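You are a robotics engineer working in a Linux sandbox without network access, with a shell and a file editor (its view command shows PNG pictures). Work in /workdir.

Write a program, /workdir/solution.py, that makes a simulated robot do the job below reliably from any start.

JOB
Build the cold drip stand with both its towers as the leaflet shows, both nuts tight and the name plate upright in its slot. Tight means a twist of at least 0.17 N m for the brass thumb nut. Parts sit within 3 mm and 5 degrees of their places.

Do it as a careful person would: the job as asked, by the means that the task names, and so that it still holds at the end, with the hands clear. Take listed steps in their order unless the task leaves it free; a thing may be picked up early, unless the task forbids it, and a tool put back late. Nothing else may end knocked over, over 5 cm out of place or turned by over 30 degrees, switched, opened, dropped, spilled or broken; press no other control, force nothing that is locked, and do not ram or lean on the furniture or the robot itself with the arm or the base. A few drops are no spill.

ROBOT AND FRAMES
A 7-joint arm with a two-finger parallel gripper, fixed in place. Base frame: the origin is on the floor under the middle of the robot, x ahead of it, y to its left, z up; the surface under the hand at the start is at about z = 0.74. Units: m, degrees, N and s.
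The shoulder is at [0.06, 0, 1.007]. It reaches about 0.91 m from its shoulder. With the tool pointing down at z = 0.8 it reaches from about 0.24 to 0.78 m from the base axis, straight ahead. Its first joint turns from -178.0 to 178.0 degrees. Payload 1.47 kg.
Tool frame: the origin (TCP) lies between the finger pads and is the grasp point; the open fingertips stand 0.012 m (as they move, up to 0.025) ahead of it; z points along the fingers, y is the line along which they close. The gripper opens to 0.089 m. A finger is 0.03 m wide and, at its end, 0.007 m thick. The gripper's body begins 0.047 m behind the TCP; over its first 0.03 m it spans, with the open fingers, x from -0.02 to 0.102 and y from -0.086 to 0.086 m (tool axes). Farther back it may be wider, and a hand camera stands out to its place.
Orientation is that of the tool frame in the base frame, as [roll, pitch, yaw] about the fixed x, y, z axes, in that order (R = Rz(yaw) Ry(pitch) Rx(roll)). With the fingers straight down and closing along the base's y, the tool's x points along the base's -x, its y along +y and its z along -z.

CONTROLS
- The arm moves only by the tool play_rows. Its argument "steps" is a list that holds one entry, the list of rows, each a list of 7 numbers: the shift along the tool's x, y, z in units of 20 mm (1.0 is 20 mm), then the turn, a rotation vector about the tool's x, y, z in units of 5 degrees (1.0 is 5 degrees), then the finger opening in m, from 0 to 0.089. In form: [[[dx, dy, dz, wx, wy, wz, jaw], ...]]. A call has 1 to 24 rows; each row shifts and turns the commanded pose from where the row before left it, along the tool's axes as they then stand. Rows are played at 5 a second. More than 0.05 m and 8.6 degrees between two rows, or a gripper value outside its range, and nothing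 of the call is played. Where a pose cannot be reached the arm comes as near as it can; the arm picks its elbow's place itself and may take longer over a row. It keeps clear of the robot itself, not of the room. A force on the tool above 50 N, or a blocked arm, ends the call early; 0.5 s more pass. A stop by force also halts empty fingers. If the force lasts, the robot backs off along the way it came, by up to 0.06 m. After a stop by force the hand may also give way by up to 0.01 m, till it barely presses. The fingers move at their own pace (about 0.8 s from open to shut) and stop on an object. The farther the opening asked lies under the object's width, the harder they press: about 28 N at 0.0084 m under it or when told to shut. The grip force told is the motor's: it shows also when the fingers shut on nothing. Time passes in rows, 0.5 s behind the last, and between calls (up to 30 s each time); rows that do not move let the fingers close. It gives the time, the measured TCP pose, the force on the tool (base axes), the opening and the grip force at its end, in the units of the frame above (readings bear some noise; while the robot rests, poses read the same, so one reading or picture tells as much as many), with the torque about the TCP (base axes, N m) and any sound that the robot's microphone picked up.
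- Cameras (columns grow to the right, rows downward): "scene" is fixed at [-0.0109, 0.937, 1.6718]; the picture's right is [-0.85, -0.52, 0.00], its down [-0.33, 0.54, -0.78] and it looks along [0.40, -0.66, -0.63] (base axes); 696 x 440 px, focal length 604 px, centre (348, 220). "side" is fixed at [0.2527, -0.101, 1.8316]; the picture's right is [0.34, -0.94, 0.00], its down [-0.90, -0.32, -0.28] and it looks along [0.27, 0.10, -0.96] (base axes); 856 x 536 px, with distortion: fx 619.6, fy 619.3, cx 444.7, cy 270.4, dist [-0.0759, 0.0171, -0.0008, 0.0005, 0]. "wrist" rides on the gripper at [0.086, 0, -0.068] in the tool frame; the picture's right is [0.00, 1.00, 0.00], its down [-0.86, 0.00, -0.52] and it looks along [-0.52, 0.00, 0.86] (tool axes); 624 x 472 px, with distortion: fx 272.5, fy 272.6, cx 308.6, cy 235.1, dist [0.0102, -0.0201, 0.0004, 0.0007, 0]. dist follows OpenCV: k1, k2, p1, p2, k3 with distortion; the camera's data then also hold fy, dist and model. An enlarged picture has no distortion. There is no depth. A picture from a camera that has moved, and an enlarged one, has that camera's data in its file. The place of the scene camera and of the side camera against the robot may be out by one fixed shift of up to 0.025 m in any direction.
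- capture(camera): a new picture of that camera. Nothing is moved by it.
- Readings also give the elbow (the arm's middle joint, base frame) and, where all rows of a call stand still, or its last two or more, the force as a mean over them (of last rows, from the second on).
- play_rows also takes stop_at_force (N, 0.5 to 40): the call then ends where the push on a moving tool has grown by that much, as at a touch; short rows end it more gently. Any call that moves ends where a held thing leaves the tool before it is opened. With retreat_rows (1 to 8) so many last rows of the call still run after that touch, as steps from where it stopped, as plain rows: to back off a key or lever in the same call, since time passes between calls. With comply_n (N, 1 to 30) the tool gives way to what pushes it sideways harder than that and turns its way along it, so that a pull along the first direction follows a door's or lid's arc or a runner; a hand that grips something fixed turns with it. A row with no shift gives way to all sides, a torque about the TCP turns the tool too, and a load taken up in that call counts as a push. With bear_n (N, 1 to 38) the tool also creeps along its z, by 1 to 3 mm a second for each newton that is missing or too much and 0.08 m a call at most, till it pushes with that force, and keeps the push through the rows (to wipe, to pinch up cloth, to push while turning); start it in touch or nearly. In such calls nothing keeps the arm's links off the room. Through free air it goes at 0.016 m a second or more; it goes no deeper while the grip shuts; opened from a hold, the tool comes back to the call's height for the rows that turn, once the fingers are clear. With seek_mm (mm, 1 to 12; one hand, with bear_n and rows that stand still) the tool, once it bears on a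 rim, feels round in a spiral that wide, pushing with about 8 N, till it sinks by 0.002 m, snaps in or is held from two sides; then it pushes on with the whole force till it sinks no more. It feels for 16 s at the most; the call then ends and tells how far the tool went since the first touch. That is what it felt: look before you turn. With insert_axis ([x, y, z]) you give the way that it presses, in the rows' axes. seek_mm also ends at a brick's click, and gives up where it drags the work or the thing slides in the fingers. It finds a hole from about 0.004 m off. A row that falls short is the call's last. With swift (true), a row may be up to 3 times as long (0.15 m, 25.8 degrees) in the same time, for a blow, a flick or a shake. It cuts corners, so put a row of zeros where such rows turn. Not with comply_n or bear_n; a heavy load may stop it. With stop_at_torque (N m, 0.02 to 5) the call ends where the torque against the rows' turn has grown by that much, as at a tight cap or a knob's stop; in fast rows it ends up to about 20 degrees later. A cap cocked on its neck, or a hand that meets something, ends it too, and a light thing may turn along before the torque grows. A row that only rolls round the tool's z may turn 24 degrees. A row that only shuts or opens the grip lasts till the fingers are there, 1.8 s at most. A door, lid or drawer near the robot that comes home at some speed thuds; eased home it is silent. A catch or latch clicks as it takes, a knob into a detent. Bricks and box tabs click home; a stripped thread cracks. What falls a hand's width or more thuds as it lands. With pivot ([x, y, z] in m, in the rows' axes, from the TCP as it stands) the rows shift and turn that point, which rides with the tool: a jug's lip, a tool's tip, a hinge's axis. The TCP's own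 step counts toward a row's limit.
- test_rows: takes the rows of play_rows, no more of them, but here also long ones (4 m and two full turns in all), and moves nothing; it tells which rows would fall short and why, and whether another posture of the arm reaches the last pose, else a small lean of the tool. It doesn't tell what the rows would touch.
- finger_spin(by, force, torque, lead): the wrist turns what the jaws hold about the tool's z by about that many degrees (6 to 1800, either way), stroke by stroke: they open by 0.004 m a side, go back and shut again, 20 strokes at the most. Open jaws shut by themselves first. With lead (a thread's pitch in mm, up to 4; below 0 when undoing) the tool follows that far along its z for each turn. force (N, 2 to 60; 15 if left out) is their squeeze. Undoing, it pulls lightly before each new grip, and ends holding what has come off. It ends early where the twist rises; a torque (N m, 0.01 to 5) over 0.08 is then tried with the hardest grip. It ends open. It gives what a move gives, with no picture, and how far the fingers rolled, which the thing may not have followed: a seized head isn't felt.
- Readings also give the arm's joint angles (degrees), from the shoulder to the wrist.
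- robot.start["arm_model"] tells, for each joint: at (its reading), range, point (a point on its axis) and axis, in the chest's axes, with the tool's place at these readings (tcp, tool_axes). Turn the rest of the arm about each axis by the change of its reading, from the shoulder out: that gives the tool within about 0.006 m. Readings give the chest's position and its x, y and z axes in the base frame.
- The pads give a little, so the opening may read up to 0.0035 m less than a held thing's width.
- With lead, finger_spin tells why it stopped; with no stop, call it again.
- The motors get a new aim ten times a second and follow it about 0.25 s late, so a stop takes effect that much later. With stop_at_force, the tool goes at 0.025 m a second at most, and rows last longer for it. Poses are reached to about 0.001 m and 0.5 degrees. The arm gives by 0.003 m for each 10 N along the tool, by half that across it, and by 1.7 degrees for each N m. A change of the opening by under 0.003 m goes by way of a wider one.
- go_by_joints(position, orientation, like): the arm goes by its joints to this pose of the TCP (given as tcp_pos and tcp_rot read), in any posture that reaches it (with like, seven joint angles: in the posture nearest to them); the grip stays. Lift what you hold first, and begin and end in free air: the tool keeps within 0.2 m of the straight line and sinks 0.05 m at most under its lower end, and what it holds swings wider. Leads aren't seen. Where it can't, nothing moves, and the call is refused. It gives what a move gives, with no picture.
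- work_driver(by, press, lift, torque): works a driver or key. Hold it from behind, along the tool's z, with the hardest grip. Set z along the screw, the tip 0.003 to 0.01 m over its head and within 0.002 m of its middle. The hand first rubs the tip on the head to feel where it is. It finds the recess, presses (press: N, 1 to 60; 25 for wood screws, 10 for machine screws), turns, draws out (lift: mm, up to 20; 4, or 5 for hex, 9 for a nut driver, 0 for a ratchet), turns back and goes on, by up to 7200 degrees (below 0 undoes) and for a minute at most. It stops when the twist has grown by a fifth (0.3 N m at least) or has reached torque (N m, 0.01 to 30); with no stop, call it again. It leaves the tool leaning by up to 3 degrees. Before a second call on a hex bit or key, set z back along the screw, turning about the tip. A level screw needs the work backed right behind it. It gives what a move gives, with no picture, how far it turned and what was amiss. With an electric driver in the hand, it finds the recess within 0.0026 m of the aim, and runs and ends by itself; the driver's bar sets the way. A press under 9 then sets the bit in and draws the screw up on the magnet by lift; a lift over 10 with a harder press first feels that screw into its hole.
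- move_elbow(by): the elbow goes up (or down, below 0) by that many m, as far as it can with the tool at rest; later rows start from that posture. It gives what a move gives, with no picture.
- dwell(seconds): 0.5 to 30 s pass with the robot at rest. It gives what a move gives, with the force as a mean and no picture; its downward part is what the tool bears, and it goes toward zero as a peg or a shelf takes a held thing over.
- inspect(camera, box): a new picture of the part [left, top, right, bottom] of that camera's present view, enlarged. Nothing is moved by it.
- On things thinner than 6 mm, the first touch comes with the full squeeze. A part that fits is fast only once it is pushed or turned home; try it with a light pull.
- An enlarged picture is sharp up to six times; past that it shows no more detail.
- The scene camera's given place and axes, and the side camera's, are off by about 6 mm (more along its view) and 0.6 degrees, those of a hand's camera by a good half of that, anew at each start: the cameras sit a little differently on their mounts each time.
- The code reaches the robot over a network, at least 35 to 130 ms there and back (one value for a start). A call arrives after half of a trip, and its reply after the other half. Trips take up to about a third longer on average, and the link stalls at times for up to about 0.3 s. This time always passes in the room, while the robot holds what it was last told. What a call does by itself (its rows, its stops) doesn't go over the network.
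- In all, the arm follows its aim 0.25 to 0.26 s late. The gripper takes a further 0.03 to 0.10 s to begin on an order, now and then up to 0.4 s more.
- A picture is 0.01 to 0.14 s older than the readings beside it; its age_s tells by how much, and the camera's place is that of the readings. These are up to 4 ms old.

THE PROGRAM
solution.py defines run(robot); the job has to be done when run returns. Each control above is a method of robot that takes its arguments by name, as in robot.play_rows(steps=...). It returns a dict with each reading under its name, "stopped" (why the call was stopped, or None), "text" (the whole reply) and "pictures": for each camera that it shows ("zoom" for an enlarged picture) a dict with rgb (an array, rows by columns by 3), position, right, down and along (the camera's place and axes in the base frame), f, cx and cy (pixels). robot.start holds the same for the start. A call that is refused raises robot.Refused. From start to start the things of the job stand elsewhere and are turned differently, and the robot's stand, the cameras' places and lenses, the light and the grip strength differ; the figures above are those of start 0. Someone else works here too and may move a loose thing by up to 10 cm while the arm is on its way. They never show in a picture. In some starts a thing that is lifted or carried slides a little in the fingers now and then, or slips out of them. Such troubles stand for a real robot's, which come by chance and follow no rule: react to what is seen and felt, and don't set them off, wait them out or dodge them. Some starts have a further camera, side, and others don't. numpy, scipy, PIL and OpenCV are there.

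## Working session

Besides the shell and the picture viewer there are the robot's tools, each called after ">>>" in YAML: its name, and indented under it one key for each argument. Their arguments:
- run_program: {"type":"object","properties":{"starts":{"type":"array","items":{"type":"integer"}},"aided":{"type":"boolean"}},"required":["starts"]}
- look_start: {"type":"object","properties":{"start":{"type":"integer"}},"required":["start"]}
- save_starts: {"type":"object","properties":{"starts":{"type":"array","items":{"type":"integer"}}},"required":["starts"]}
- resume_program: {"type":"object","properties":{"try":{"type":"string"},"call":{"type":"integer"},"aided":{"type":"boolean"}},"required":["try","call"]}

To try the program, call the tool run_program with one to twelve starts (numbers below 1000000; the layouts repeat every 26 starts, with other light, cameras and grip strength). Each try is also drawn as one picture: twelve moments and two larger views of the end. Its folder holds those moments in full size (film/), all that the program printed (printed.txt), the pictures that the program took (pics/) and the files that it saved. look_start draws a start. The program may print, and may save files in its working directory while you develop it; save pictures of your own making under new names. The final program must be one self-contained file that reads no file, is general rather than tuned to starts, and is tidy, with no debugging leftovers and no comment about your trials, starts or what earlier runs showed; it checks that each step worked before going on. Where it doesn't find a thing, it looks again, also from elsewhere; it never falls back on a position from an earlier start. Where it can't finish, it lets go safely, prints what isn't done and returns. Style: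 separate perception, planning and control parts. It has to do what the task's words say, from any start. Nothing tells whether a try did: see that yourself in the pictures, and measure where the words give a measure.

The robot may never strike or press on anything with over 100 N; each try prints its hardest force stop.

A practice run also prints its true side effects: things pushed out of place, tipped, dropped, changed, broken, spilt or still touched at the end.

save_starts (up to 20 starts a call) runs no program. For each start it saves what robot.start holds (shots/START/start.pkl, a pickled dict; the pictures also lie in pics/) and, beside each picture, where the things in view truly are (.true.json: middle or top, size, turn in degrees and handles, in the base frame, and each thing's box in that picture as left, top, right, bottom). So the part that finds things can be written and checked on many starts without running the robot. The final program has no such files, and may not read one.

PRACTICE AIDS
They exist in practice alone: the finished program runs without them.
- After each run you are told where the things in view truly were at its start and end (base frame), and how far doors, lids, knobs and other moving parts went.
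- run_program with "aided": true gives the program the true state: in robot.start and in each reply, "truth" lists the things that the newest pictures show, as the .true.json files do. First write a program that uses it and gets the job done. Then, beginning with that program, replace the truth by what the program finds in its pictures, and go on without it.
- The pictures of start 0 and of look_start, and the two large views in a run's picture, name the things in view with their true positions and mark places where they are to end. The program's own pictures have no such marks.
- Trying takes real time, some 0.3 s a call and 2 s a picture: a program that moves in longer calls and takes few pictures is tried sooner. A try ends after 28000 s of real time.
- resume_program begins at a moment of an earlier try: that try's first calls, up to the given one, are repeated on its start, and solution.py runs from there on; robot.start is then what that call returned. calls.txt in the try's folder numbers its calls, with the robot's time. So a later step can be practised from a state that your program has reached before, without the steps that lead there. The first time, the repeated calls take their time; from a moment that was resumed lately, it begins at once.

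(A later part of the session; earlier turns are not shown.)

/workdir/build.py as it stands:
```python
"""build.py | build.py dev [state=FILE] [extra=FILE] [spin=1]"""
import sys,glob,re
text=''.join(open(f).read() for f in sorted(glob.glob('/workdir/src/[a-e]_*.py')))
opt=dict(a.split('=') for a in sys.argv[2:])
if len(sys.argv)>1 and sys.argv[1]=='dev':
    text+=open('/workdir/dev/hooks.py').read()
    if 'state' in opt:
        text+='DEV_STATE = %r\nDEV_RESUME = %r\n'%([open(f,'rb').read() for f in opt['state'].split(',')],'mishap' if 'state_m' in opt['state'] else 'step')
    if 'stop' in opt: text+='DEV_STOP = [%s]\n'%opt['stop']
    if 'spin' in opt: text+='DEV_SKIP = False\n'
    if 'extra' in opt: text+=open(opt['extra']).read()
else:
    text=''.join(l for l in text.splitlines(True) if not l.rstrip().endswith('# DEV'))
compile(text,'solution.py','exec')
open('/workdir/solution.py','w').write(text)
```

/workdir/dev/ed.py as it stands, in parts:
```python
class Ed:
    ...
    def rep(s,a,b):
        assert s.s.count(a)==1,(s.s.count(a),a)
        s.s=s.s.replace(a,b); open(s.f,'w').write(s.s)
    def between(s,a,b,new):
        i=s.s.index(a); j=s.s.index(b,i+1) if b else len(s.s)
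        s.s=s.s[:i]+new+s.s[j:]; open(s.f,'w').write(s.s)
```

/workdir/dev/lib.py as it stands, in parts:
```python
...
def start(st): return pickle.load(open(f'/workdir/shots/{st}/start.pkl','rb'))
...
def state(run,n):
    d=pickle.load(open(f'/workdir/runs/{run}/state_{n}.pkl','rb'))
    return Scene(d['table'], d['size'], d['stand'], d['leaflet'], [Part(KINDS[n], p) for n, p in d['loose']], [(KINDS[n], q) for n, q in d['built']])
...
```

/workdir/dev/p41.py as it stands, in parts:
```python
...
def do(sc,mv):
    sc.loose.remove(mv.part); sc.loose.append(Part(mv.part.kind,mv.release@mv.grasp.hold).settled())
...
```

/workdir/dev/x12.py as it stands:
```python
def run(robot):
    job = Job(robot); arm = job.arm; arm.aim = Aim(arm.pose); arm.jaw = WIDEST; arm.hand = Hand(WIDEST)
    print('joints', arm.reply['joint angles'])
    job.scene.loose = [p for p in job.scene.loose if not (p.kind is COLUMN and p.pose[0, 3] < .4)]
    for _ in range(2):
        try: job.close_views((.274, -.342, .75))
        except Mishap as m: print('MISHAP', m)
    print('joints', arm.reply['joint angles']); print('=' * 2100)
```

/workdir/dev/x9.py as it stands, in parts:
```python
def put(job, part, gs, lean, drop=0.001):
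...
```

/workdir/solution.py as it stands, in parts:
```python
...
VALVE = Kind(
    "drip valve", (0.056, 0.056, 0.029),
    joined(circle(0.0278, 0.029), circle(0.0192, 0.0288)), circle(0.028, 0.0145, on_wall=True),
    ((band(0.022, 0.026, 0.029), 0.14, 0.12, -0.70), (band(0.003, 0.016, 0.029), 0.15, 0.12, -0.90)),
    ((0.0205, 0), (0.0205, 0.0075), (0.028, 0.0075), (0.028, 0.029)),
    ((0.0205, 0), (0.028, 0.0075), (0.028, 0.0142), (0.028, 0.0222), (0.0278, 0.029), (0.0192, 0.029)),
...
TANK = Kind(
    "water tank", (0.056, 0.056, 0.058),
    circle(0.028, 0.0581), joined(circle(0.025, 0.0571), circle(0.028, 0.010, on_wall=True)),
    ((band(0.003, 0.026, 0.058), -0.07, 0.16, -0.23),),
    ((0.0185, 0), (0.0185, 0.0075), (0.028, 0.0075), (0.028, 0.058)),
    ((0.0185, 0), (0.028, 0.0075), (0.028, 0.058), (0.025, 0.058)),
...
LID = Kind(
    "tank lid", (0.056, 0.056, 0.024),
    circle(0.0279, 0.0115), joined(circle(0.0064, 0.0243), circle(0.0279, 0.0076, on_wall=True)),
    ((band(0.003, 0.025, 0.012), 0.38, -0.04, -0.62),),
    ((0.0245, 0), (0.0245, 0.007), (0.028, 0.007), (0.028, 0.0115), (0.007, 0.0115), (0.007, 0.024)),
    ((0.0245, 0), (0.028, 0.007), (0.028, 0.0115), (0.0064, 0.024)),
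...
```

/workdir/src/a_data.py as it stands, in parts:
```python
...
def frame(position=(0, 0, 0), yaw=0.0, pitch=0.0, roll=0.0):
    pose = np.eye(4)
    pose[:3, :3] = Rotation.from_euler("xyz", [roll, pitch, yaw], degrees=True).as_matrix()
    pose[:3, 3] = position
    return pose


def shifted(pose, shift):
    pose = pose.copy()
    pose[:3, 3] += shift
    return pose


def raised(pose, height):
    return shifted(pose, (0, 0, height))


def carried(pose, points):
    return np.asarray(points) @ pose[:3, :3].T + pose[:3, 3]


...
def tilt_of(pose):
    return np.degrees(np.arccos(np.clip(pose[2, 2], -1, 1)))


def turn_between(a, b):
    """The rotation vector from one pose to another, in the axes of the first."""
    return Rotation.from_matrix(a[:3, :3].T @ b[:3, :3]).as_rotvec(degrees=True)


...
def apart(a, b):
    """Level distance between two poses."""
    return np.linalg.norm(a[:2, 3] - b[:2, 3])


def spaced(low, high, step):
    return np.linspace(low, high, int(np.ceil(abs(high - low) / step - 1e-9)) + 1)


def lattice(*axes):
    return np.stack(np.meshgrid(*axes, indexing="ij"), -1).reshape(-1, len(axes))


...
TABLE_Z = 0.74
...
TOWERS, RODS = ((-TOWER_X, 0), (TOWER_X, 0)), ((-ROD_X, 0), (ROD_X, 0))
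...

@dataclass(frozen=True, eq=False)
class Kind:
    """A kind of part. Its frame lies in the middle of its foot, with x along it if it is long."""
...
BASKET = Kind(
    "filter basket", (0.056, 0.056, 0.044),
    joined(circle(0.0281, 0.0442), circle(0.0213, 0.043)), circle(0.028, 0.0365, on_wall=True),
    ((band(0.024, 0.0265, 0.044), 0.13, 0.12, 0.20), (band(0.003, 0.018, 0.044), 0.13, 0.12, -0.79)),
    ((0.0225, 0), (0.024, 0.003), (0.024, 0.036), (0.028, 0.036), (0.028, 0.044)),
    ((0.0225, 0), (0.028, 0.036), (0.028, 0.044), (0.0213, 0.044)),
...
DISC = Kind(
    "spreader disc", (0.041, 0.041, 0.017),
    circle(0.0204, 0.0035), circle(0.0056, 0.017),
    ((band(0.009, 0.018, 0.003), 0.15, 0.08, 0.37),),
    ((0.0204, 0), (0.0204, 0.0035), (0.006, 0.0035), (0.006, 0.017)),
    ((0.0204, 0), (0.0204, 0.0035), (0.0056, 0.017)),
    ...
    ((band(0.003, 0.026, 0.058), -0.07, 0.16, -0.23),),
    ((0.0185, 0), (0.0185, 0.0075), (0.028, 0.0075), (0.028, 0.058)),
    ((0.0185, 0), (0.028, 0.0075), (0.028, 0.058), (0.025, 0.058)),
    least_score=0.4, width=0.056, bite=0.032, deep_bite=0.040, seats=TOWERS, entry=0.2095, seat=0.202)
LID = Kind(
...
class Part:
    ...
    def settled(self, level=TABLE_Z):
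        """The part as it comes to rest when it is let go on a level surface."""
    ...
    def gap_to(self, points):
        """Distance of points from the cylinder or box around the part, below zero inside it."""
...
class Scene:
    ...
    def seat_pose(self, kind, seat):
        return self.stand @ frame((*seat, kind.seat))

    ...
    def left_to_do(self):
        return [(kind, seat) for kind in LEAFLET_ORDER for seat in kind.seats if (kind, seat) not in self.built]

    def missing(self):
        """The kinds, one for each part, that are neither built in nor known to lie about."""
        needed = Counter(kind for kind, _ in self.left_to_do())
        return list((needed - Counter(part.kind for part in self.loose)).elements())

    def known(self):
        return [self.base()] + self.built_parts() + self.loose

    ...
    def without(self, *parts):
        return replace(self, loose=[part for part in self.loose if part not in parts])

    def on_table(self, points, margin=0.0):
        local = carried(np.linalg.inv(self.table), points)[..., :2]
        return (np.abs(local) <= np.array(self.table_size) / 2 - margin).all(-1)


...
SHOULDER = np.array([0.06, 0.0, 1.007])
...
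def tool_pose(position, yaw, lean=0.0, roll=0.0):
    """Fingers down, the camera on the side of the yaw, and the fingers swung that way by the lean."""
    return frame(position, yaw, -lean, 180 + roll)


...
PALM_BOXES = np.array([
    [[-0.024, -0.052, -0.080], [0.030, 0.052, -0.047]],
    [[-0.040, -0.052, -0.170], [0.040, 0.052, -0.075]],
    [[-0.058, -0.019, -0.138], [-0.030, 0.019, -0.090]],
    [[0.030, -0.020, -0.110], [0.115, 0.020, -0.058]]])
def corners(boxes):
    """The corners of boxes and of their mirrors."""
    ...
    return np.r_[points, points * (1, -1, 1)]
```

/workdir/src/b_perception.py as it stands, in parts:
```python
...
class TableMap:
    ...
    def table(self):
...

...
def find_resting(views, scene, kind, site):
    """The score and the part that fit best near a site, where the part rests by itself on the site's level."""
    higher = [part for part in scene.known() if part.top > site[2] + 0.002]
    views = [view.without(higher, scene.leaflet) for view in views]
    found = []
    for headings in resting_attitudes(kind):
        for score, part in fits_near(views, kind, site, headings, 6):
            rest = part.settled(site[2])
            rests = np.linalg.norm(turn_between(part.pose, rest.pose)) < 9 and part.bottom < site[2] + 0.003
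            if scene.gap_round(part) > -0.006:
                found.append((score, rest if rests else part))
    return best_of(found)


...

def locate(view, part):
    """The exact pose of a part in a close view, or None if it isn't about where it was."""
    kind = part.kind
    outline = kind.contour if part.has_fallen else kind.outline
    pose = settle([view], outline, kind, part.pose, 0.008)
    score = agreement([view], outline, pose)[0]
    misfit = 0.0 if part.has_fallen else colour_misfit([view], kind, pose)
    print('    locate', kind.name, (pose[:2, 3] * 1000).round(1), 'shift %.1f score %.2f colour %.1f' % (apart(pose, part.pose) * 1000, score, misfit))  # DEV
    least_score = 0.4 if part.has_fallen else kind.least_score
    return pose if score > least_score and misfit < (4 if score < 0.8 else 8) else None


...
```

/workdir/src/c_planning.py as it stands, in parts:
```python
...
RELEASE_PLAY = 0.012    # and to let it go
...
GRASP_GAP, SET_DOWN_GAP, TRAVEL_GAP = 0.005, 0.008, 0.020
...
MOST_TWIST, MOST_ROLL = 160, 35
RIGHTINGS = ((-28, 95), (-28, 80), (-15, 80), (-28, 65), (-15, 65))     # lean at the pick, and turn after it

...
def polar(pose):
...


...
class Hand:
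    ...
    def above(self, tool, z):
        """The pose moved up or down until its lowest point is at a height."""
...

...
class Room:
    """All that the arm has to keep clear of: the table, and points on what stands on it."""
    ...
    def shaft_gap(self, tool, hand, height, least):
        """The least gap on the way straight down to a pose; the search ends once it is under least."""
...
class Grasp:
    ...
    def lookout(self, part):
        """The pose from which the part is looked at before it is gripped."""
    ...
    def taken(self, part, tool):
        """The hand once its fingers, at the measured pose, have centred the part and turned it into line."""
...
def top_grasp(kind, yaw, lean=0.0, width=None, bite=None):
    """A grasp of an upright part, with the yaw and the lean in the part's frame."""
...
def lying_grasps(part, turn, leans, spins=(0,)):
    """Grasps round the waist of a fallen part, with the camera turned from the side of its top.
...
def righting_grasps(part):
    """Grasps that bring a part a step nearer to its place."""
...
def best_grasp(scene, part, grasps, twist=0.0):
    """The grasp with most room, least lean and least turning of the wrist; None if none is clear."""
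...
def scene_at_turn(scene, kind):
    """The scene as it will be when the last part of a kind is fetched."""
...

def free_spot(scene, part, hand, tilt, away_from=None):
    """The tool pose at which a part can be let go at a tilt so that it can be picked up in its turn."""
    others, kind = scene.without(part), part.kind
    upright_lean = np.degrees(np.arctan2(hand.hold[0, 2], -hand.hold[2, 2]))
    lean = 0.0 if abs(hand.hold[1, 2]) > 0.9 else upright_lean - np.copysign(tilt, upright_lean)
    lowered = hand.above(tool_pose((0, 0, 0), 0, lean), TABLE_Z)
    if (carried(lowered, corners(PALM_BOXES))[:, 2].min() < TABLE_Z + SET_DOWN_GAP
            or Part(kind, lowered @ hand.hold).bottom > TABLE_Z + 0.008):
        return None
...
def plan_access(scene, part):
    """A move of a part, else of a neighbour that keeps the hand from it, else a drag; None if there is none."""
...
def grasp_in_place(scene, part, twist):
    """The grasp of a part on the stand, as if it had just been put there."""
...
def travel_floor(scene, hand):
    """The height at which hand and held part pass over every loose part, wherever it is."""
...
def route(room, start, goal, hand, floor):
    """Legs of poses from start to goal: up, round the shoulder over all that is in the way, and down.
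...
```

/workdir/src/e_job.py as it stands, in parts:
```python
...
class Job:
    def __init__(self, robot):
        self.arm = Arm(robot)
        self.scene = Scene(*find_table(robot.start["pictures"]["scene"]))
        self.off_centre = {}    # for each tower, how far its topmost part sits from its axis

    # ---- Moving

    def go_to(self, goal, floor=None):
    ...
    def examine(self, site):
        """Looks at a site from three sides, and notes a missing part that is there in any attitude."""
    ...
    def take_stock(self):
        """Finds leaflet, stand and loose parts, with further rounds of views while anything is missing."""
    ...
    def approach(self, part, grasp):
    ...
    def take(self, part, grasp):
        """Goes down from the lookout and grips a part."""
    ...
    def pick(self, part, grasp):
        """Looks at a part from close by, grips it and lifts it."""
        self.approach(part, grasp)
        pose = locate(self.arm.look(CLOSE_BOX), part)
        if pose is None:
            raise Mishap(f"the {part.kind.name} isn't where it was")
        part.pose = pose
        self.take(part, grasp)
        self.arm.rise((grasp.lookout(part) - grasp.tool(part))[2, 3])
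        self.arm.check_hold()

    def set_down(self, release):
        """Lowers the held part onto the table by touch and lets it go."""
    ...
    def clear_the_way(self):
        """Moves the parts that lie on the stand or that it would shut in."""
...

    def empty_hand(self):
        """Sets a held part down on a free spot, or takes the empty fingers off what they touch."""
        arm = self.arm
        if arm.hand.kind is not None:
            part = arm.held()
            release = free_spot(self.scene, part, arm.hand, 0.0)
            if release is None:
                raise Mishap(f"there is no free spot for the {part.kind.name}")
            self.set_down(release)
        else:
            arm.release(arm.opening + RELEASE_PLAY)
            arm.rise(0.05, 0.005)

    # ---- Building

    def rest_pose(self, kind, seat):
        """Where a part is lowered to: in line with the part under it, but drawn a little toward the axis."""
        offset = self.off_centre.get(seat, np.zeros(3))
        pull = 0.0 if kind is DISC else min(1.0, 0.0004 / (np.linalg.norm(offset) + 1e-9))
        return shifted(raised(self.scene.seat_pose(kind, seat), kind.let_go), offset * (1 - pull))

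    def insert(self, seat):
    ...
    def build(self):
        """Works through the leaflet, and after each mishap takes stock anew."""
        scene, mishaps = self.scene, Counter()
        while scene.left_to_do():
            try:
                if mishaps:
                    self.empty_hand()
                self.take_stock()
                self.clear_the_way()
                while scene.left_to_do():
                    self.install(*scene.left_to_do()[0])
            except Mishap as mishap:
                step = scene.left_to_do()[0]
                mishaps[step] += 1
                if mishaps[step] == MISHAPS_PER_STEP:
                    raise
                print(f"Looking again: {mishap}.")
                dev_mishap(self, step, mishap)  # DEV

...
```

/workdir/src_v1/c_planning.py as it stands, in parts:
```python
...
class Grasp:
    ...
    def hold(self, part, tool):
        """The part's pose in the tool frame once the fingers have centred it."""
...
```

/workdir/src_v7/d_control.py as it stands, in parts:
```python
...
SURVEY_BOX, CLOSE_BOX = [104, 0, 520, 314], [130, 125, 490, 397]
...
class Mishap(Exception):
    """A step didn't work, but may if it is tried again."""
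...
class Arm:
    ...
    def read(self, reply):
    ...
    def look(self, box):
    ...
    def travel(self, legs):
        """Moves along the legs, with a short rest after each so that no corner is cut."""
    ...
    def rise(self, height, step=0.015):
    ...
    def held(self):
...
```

```bash
cd /workdir; cat > /tmp/e1.py <<'EOF'
exec(open('/workdir/dev/ed.py').read())
e=Ed('a_data.py')
e.rep("""    ((0.0185, 0), (0.0185, 0.0075), (0.028, 0.0075), (0.028, 0.058)),
    ((0.0185, 0), (0.028, 0.0075), (0.028, 0.058), (0.025, 0.058)),
""","""    ((0.018, 0), (0.018, 0.0097), (0.028, 0.0097), (0.028, 0.058)),
    ((0.018, 0), (0.028, 0.0097), (0.028, 0.058), (0.025, 0.058)),
""")
e=Ed('b_perception.py')
e.rep("""            rests = np.linalg.norm(turn_between(part.pose, rest.pose)) < 9 and part.bottom < site[2] + 0.003
""","""            turn = np.linalg.norm(turn_between(part.pose, rest.pose))
            rests = turn < (4 if rest.has_fallen else 9) and part.bottom < site[2] + 0.003
""")
e.rep('''def locate(view, part):
    """The exact pose of a part in a close view, or None if it isn't about where it was."""
''','''def locate(view, part, leeway=1):
    """The exact pose of a part in a close view, or None if it isn't about where it was.

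    With a leeway over 1, a poorer match will do.
    """
''')
e.rep("""    least_score = 0.4 if part.has_fallen else kind.least_score
    return pose if score > least_score and misfit < (4 if score < 0.8 else 8) else None
""","""    least_score, most_misfit = 0.3 if part.has_fallen else kind.least_score, 4 if score < 0.8 else 8
    return pose if score > least_score / leeway and misfit < most_misfit * leeway else None
""")
e=Ed('c_planning.py')
e.between("def free_spot(scene","@dataclass\nclass Move",'''def open_spots(scene, part, may_roll, away_from=None):
    """Spots on the table with space for a part, the nearest and roomiest first."""
    half = np.array(scene.table_size) / 2
    spots = carried(scene.table, lattice(spaced(-half[0], half[0], 0.02), spaced(-half[1], half[1], 0.02), [0]))
    distances, radius = np.linalg.norm(spots[:, :2] - SHOULDER[:2], axis=1), part.kind.size[1] / 2
    space = np.min([other.gap_to(spots) for other in scene.without(part).known()], 0) - radius
    nearest, farthest, margin = (0.36, 0.62, 0.07) if may_roll else (0.28, 0.68, 0.03)
    usable = scene.on_table(spots, radius + margin) & (distances > nearest) & (distances < farthest) & (space > 0.02)
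    if away_from is not None:
        usable &= away_from.gap_to(spots) > 0.15
    costs = (np.linalg.norm(spots - part.middle, axis=1) + 6 * np.maximum(0, 0.055 - space)
             + 0.1 * ~scene.on_table(spots, radius + 2 * margin))
    return spots[usable][np.argsort(costs[usable])]


def lowered_to(spot, hand, twist, lean):
    """The tool pose at which the held part is over a spot, and it or the hand touches the table."""
    tool = hand.above(tool_pose(spot, polar(frame(spot)).bearing + twist, lean), TABLE_Z)
    return shifted(tool, (spot - Part(hand.kind, tool @ hand.hold).middle) * (1, 1, 0))


def free_spot(scene, part, hand, tilt, away_from=None):
    """The tool pose at which a part can be let go at a tilt so that it can be picked up in its turn."""
    others, kind = scene.without(part), part.kind
    upright_lean = np.degrees(np.arctan2(hand.hold[0, 2], -hand.hold[2, 2]))
    lean = 0.0 if abs(hand.hold[1, 2]) > 0.9 else upright_lean - np.copysign(tilt, upright_lean)
    lowered = lowered_to(part.middle, hand, 0, lean)
    if (carried(lowered, corners(PALM_BOXES))[:, 2].min() < TABLE_Z + SET_DOWN_GAP
            or Part(kind, lowered @ hand.hold).bottom > TABLE_Z + 0.008):
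        return None

    twist = polar(part.pose @ np.linalg.inv(hand.hold)).twist
    twists = np.copysign(90, [twist, -twist]) if part.has_fallen else [twist]
    room, later = Room(others), scene_at_turn(others, kind)
    for spot in open_spots(scene, part, part.has_fallen, away_from):
        for twist in twists:
            tool = lowered_to(spot, hand, twist, lean)
            moved = Part(kind, tool @ hand.hold).settled()
            if (scene.on_table(moved.points, 0.02).all()
                    and room.shaft_gap(tool, hand, 0.09, SET_DOWN_GAP) >= SET_DOWN_GAP
                    and all(best_grasp(state, moved, righting_grasps(moved)) for state in (later, others))):
                return tool
    return None


def plan_tipping(scene, part, hand):
    """Tool poses that tip a held part over, just above a free spot; None if there is no room for that."""
    room, twist = Room(scene.without(part)), polar(part.pose @ np.linalg.inv(hand.hold)).twist
    for spot in open_spots(scene, part, True):
        for side in np.copysign(90, [twist, -twist]):
            poses = [raised(lowered_to(spot, hand, side, lean), TIPPING_GAP) for lean in spaced(*TIPPING_LEANS, 8)]
            if all(room.shaft_gap(pose, hand, 0.09, SET_DOWN_GAP) >= SET_DOWN_GAP for pose in poses):
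                return poses
    return None


''')
e.rep("""RIGHTINGS = (""","""TIPPING_LEANS, TIPPING_GAP = (-28, 68), 0.010
RIGHTINGS = (""")
e=Ed('e_job.py')
e.rep("""        self.off_centre = {}    # for each tower, how far its topmost part sits from its axis
""","""        self.off_centre = {}    # for each tower, how far its topmost part sits from its axis
        self.doubted = []       # poses of parts that a close look didn't bear out
""")
e.rep("""        pose = locate(self.arm.look(CLOSE_BOX), part)
        if pose is None:
""","""        found_again = any(apart(pose, part.pose) < 0.004 for pose in self.doubted)
        pose = locate(self.arm.look(CLOSE_BOX), part, 2 if found_again else 1)
        if pose is None:
            self.doubted.append(part.pose)
""")
e.between("    def empty_hand(self):","    # ---- Building",'''    def empty_hand(self, away_from=None):
        """Sets a held part down on a free spot, or takes the empty fingers off what they touch."""
        arm = self.arm
        if arm.hand.kind is None:
            arm.release(arm.opening + RELEASE_PLAY)
            return arm.rise(0.05, 0.005)
        for tilt in (0, 90, 180):
            release = free_spot(self.scene, arm.held(), arm.hand, tilt, away_from)
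            if release is not None:
                return self.set_down(release)
        raise Mishap(f"there is no free spot for the {arm.hand.kind.name}")

    # ---- Getting a disc out of a basket

    def tipping_poses(self):
        poses = plan_tipping(self.scene, self.arm.held(), self.arm.hand)
        if poses is None:
            raise Mishap("there is no room to tip the filter basket over")
        return poses

    def lay_down(self, basket, seat):
        """Lifts a basket off its tower, lays it on its side on the table, and looks how it lies."""
        scene, arm = self.scene, self.arm
        scene.built.remove((BASKET, seat))
        scene.loose.append(basket)
        grasp = grasp_in_place(scene, basket, polar(arm.pose).twist)
        grasp.hold = raised(grasp.hold, 0.0015)
        self.approach(basket, grasp)
        self.take(basket, grasp)
        arm.rise(BASKET.entry - BASKET.seat + 0.005, 0.003)
        self.set_down(raised(self.tipping_poses()[-1], -TIPPING_GAP))
        self.examine(scene.loose.pop().middle)

    def pour_out(self):
        """Turns the lying basket mouth down just above the table, and lays it aside."""
        scene, arm = self.scene, self.arm
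        basket = next((part for part in scene.loose if part.kind is BASKET and part.has_fallen), None)
        grasp = basket and best_grasp(scene, basket, lying_grasps(basket, 180, TIPPING_LEANS[:1]))
        if grasp is None:
            raise Mishap("the filter basket doesn't lie where it can be turned over")
        self.pick(basket, grasp)
        poses = self.tipping_poses()
        self.go_to(poses[0])
        arm.travel([poses, [poses[-1]] * 6])
        self.empty_hand(away_from=arm.held())

    def free_disc(self, seat):
        """If a disc lies wrongly in the basket, or isn't anywhere else, empties that basket onto the table."""
        scene = self.scene
        basket = Part(BASKET, shifted(scene.seat_pose(BASKET, seat), self.off_centre.get(seat, 0)))
        scene.loose = [part for part in scene.loose if basket.gap_to(part.middle) > 0]
        if DISC in scene.missing():
            self.off_centre.pop(seat, None)
            self.lay_down(basket, seat)
            self.pour_out()
            self.take_stock()

''')
e.rep("""                self.take_stock()
                self.clear_the_way()
""","""                self.take_stock()
                kind, seat = scene.left_to_do()[0]
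                if kind is DISC and mishaps[kind, seat] in (2, 4):
                    self.free_disc(seat)
                self.clear_the_way()
""")
EOF
python3 /tmp/e1.py; sed -n '/^def spaced/,/^def lattice/p;/^def apart/,/^def [a-z]*(/p' src/a_data.py | head -30; python3 /tmp/r1.py | head -8; cat dev/p41.py | head -40
```

```text
def apart(a, b):
    """Level distance between two poses."""
    return np.linalg.norm(a[:2, 3] - b[:2, 3])


def spaced(low, high, step):
def spaced(low, high, step):
    return np.linspace(low, high, int(np.ceil(abs(high - low) / step - 1e-9)) + 1)


def lattice(*axes):
    stand scores [np.float64(0.79), np.float64(0.23), np.float64(0.3), np.float64(0.79), np.float64(0.58), np.float64(0.15)]
[0.35 0.45] [ 2.73 -0.4  -6.9  -3.6   1.55  4.06  1.6 ]
[0, 0, 0, 0, 44, 44, 90, 90, 90, 90, 90, 90, 90, 90, 180, 180, 180, 180, 180]
    lying water tank [268. 740. 770.] 0.80/44 [268. 741. 773.]
0.7959172342337415 [0.27 0.74 0.77] 43.999999999489745 0.74
[0.74] [0.69] [0.27 0.74 0.77]
0.4845595848979768 [0.27 0.74 0.77] 43.761432287775186
-4 -8 0.77 [267.4 740.8 773.2] 43.6 739.8 [np.float64(0.85), np.float64(0.74), np.float64(0.75), np.float64(0.74)]
exec(open('/workdir/dev/lib.py').read())
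if sys.argv[1]=='old': STRUT_ASIDE=0.0
lay={}
for run in sorted(os.listdir('/workdir/runs')):
    if run[:3]>='015' and run[:3] not in('016','018','019','020','023') and os.path.exists(f'/workdir/runs/{run}/state_0.pkl'):
        try: sc=state(run,'0')
        except Exception: continue
        if len(sc.loose)==20: lay.setdefault(int(run[9:])%26,run)
def do(sc,mv):
    sc.loose.remove(mv.part); sc.loose.append(Part(mv.part.kind,mv.release@mv.grasp.hold).settled())
out=[]
for n,run in sorted(lay.items()):
    sc=state(run,'0'); pre=acc=0; bad=''; tool=Polar(.4,0).at(1.1)
    for p in list(sc.loose):
        mv=plan_move(sc,p) if must_make_way(sc,p) else None
        if mv: do(sc,mv); pre+=1
    for kind,seat in sc.left_to_do():
        sp=sc.seat_pose(kind,seat)
        for _ in range(8):
            parts=sorted((p for p in sc.loose if p.kind is kind),key=lambda p:apart(p.pose,sp))
            g=next(((p,g) for p in parts if (g:=best_grasp(sc,p,building_grasps(p),polar(tool).twist))),None)
            if g: break
            mv=next(filter(None,(plan_access(sc,p) for p in parts)),None)
            if not mv: break
            do(sc,mv); acc+=1
        if not g: bad=kind.name; break
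        p,g=g; h=Hand(g.opening)
        if route(Room(sc),tool,g.lookout(p),h,travel_floor(sc,h)) is None: bad+=' route1'
        sc.loose.remove(p); h=g.taken(p,g.tool(p)); tool=placement(sc,raised(sp,kind.entry-kind.seat+.022),h,polar(g.tool(p)).twist)
        if route(Room(sc),g.lookout(p),tool,h,travel_floor(sc,h)) is None: bad+=' route2'
        sc.built.append((kind,seat))
    out.append('%d:%d+%d%s'%(n,pre,acc,bad))
print(sys.argv[1],' '.join(out))
```

```bash
cd /workdir; cat > dev/p50.py <<'EOF'
exec(open('/workdir/dev/lib.py').read())
lay={}
for run in sorted(os.listdir('/workdir/runs')):
    if run[:3]>='015' and run[:3] not in('016','018','019','020','023') and os.path.exists(f'/workdir/runs/{run}/state_0.pkl'):
        try: sc=state(run,'0')
        except Exception: continue
        if len(sc.loose)==20: lay.setdefault(int(run[9:])%26,run)
def one(a):
    n,ti=a; sc=state(lay[n],'0'); t=time.time(); seat=TOWERS[ti]
    for kind,s in sc.left_to_do():
        if kind is DISC and s==seat: break
        sc.loose.remove(next(p for p in sc.loose if p.kind is kind)); sc.built.append((kind,s))
    sc.loose.remove(next(p for p in sc.loose if p.kind is DISC))
    b=Part(BASKET,sc.seat_pose(BASKET,seat)); sc.built.remove((BASKET,seat)); sc.loose.append(b)
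    g=grasp_in_place(sc,b,0); g.hold=raised(g.hold,.0015); h=g.taken(b,g.tool(b)); sc.loose.remove(b); tool=raised(g.tool(b),.041)
    P=plan_tipping(sc,Part(BASKET,tool@h.hold),h)
    if P is None: return '%d/%d no tip1'%a
    rel=raised(P[-1],-TIPPING_GAP); r=route(Room(sc),tool,raised(rel,.025),h,travel_floor(sc,h))
    l=Part(BASKET,rel@h.hold); b=l.settled(); sc.loose.append(b); s='lay t%.0f z%.0f r%.2f%s'%(tilt_of(l.pose),(l.bottom-TABLE_Z)*1000,polar(rel).distance,'' if r else ' NOROUTE')
    g=best_grasp(sc,b,lying_grasps(b,180,TIPPING_LEANS[:1]))
    if g is None: return '%d/%d %s no grasp'%(*a,s)
    h=g.taken(b,g.tool(b)); sc.loose.remove(b); tool=g.lookout(b); P=plan_tipping(sc,Part(BASKET,tool@h.hold),h)
    if P is None: return '%d/%d no tip2'%a
    e=Part(BASKET,P[-1]@h.hold); s+=' pour t%.0f z%.0f d%.0f aw%d'%(tilt_of(e.pose),(e.bottom-TABLE_Z)*1000,np.linalg.norm((e.middle-b.middle)[:2])*1000,sum(map(is_awkward,P)))
    rel=[free_spot(sc,e,h,tl,e) for tl in (0,90,180)]; s+=' '+str([x is not None for x in rel])
    rel=next((x for x in rel if x is not None),None)
    if rel is not None:
        b=Part(BASKET,rel@h.hold).settled(); sc.loose.append(b); s+=' t%.0f'%tilt_of(b.pose); m=plan_access(sc,b); s+=' then t%.0f'%tilt_of(m.release@m.grasp.hold) if m else ' STUCK'
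    return '%d/%d %s %.0fs'%(*a,s,time.time()-t)
from multiprocessing import Pool
with Pool(4) as p:
    for r in p.imap(one,[(n,n%2) for n in sorted(lay)]): print(r)
EOF
nproc; python3 dev/p50.py
```

```text
2
0/0 lay t68 z0 r0.60 pour t179 z26 d33 aw0 [False, True, False] t83 then t0 2s
1/1 lay t68 z0 r0.59 pour t179 z26 d27 aw0 [False, True, False] t83 then t0 3s
2/0 lay t68 z0 r0.54 pour t179 z26 d7 aw0 [False, True, False] t83 then t0 2s
3/1 lay t68 z-0 r0.41 pour t179 z26 d7 aw0 [False, True, False] t83 then t0 3s
4/0 lay t68 z0 r0.61 pour t179 z26 d14 aw0 [False, True, False] t83 then t0 3s
5/1 lay t68 z-0 r0.47 pour t179 z26 d13 aw0 [False, True, False] t83 then t0 2s
6/0 lay t68 z-0 r0.36 pour t179 z26 d7 aw0 [False, True, False] t83 then t0 3s
7/1 lay t68 z0 r0.59 pour t179 z26 d7 aw0 [False, True, False] t83 then t0 2s
8/0 lay t68 z0 r0.38 pour t179 z26 d7 aw0 [False, True, False] t83 then t0 2s
9/1 lay t68 z-0 r0.52 no grasp
10/0 lay t68 z0 r0.60 pour t179 z26 d7 aw0 [False, True, False] t83 then t0 4s
11/1 lay t68 z0 r0.60 pour t179 z26 d52 aw0 [False, True, False] t83 then t0 3s
12/0 lay t68 z0 r0.40 pour t179 z26 d7 aw0 [False, True, False] t83 then t0 2s
13/1 lay t68 z-0 r0.59 pour t179 z26 d7 aw0 [False, True, False] t83 then t0 2s
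14/0 lay t68 z0 r0.54 pour t179 z26 d119 aw0 [False, True, False] t83 then t0 9s
15/1 lay t68 z-0 r0.40 pour t179 z26 d7 aw0 [False, True, False] t83 then t0 2s
16/0 lay t68 z-0 r0.61 pour t179 z26 d7 aw0 [False, True, False] t83 then t0 1s
17/1 lay t68 z0 r0.42 pour t179 z26 d7 aw0 [False, True, False] t83 then t0 2s
18/0 lay t68 z0 r0.36 pour t179 z26 d7 aw0 [False, True, False] t83 then t0 1s
19/1 lay t68 z0 r0.43 pour t179 z26 d19 aw0 [False, True, False] t83 then t0 3s
20/0 lay t68 z0 r0.49 pour t179 z26 d7 aw0 [False, True, False] t83 then t0 1s
21/1 lay t68 z-0 r0.36 pour t179 z26 d7 aw0 [False, True, False] t83 then t0 1s
22/0 lay t68 z0 r0.37 pour t179 z26 d7 aw0 [False, True, False] t83 then t0 4s
23/1 lay t68 z0 r0.54 pour t179 z26 d53 aw0 [False, True, False] t83 then t0 4s
24/0 lay t68 z0 r0.60 pour t179 z26 d32 aw0 [False, True, False] t83 then t0 2s
25/1 lay t68 z0 r0.59 pour t179 z26 d7 aw0 [False, True, False] t83 then t0 1s
```

```bash
cd /workdir; cat > /tmp/e2.py <<'EOF'
exec(open('/workdir/dev/ed.py').read())
e=Ed('e_job.py')
e.rep("""        basket = next((part for part in scene.loose if part.kind is BASKET and part.has_fallen), None)
        grasp = basket and best_grasp(scene, basket, lying_grasps(basket, 180, TIPPING_LEANS[:1]))
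        if grasp is None:
""","""        basket = next((part for part in scene.loose if part.kind is BASKET and part.has_fallen), None)
        grasp = basket and pouring_grasp(scene, basket)
        if grasp is None:
""")
e=Ed('c_planning.py')
e.rep('''def plan_tipping(scene, part, hand):''','''def pouring_grasp(scene, part):
    """The grasp of a lying cup with which it can be turned farthest toward mouth down, or None."""
    grasps = (best_grasp(scene, part, lying_grasps(part, 180, [lean])) for lean in (TIPPING_LEANS[0], -15, 0))
    return next(filter(None, grasps), None)


def plan_tipping(scene, part, hand):''')
EOF
python3 /tmp/e2.py; sed -i 's/g=best_grasp(sc,b,lying_grasps(b,180,TIPPING_LEANS\[:1\]))/g=pouring_grasp(sc,b)/; s/for n in sorted(lay)\])/for n in (9,14)])/' dev/p50.py; python3 dev/p50.py
sed -n '1,18p' dev/x9.py > dev/x12.py; cat >> dev/x12.py <<'EOF'
_inst = Job.install
DONE = []
def _inst2(job, kind, seat):
    if kind is LID: raise RuntimeError('test over')
    _inst(job, kind, seat)
    if kind is DISC and not DONE and seat == TOWERS[job.key]:
        DONE.append(1); job.scene.built.remove((kind, seat)); print('TIP OUT'); job.free_disc(seat); print('TIPPED')
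        job.clear_the_way()
    if kind is VALVE and seat == TOWERS[1]:
        for part in sorted([p for p in job.scene.loose if p.kind is TANK], key=lambda p: abs(polar(p.pose).distance - .45)):
            if put(job, part, [top_grasp(TANK, y, -15, None, TANK.deep_bite) for y in range(0, 360, 15)], 29): break
        job.take_stock()
Job.install = _inst2
_init = Job.__init__
def _init2(job, robot):
    _init(job, robot); job.key = int(abs(robot.start['tcp_pos'][0]) * 1e4) % 2
Job.__init__ = _init2
EOF
python3 build.py dev extra=dev/x12.py; tail -42 solution.py | head -22 | cut -c1-150 | tail -6
```

```text
9/1 lay t68 z-0 r0.52 pour t166 z18 d31 aw0 [False, True, False] t83 then t0 1s
14/0 lay t68 z0 r0.54 pour t179 z26 d119 aw0 [False, True, False] t83 then t0 4s
    spots = spots[scene.on_table(spots, .10) & (d > .36) & (d < .62)]
    space = np.min([o.gap_to(spots) for o in others.known()], 0)
    spots = spots[space > .05]
    for spot in spots[np.argsort(np.linalg.norm(spots - part.middle, axis=1))]:
        for twist in (70, -110, 110, -70):
            tool = tool_pose(spot, polar(frame(spot)).bearing + twist, lean)
```

```bash
cd /workdir; sed -n '14,22p' dev/x12.py | cut -c1-140; sed -n '17,22p' dev/x9.py | cut -c1-140
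```

```text
        for twist in (70, -110, 110, -70):
            tool = tool_pose(spot, polar(frame(spot)).bearing + twist, lean)
            tool = hand.above(shifted(tool, spot - Part(kind, tool @ hand.hold).middle), TABLE_Z + drop)
            if room.shaft_gap(raised(tool, .008), hand, .09, .008) >= .008:
                job.pick(part, g); job.set_down(tool)
_inst = Job.install
DONE = []
def _inst2(job, kind, seat):
    if kind is LID: raise RuntimeError('test over')
            if room.shaft_gap(raised(tool, .008), hand, .09, .008) >= .008:
                job.pick(part, g); job.set_down(tool)
                print('LAID', kind.name, scene.loose[-1].middle * 1000, 'tilt %.0f' % tilt_of(scene.loose[-1].pose))
                return scene.loose[-1]
def lay(job, kind):
    for part in sorted([p for p in job.scene.loose if p.kind is kind], key=lambda p: abs(polar(p.pose).distance - .45)):
```

```bash
cd /workdir; (sed -n '1,20p' dev/x9.py; sed -n '19,$p' dev/x12.py) > /tmp/x; mv /tmp/x dev/x12.py; python3 build.py dev extra=dev/x12.py; tail -20 solution.py | cut -c1-120 | head -8
```

```text
                job.pick(part, g); job.set_down(tool)
                print('LAID', kind.name, scene.loose[-1].middle * 1000, 'tilt %.0f' % tilt_of(scene.loose[-1].pose))
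                return scene.loose[-1]
_inst = Job.install
DONE = []
def _inst2(job, kind, seat):
    if kind is LID: raise RuntimeError('test over')
    _inst(job, kind, seat)
```

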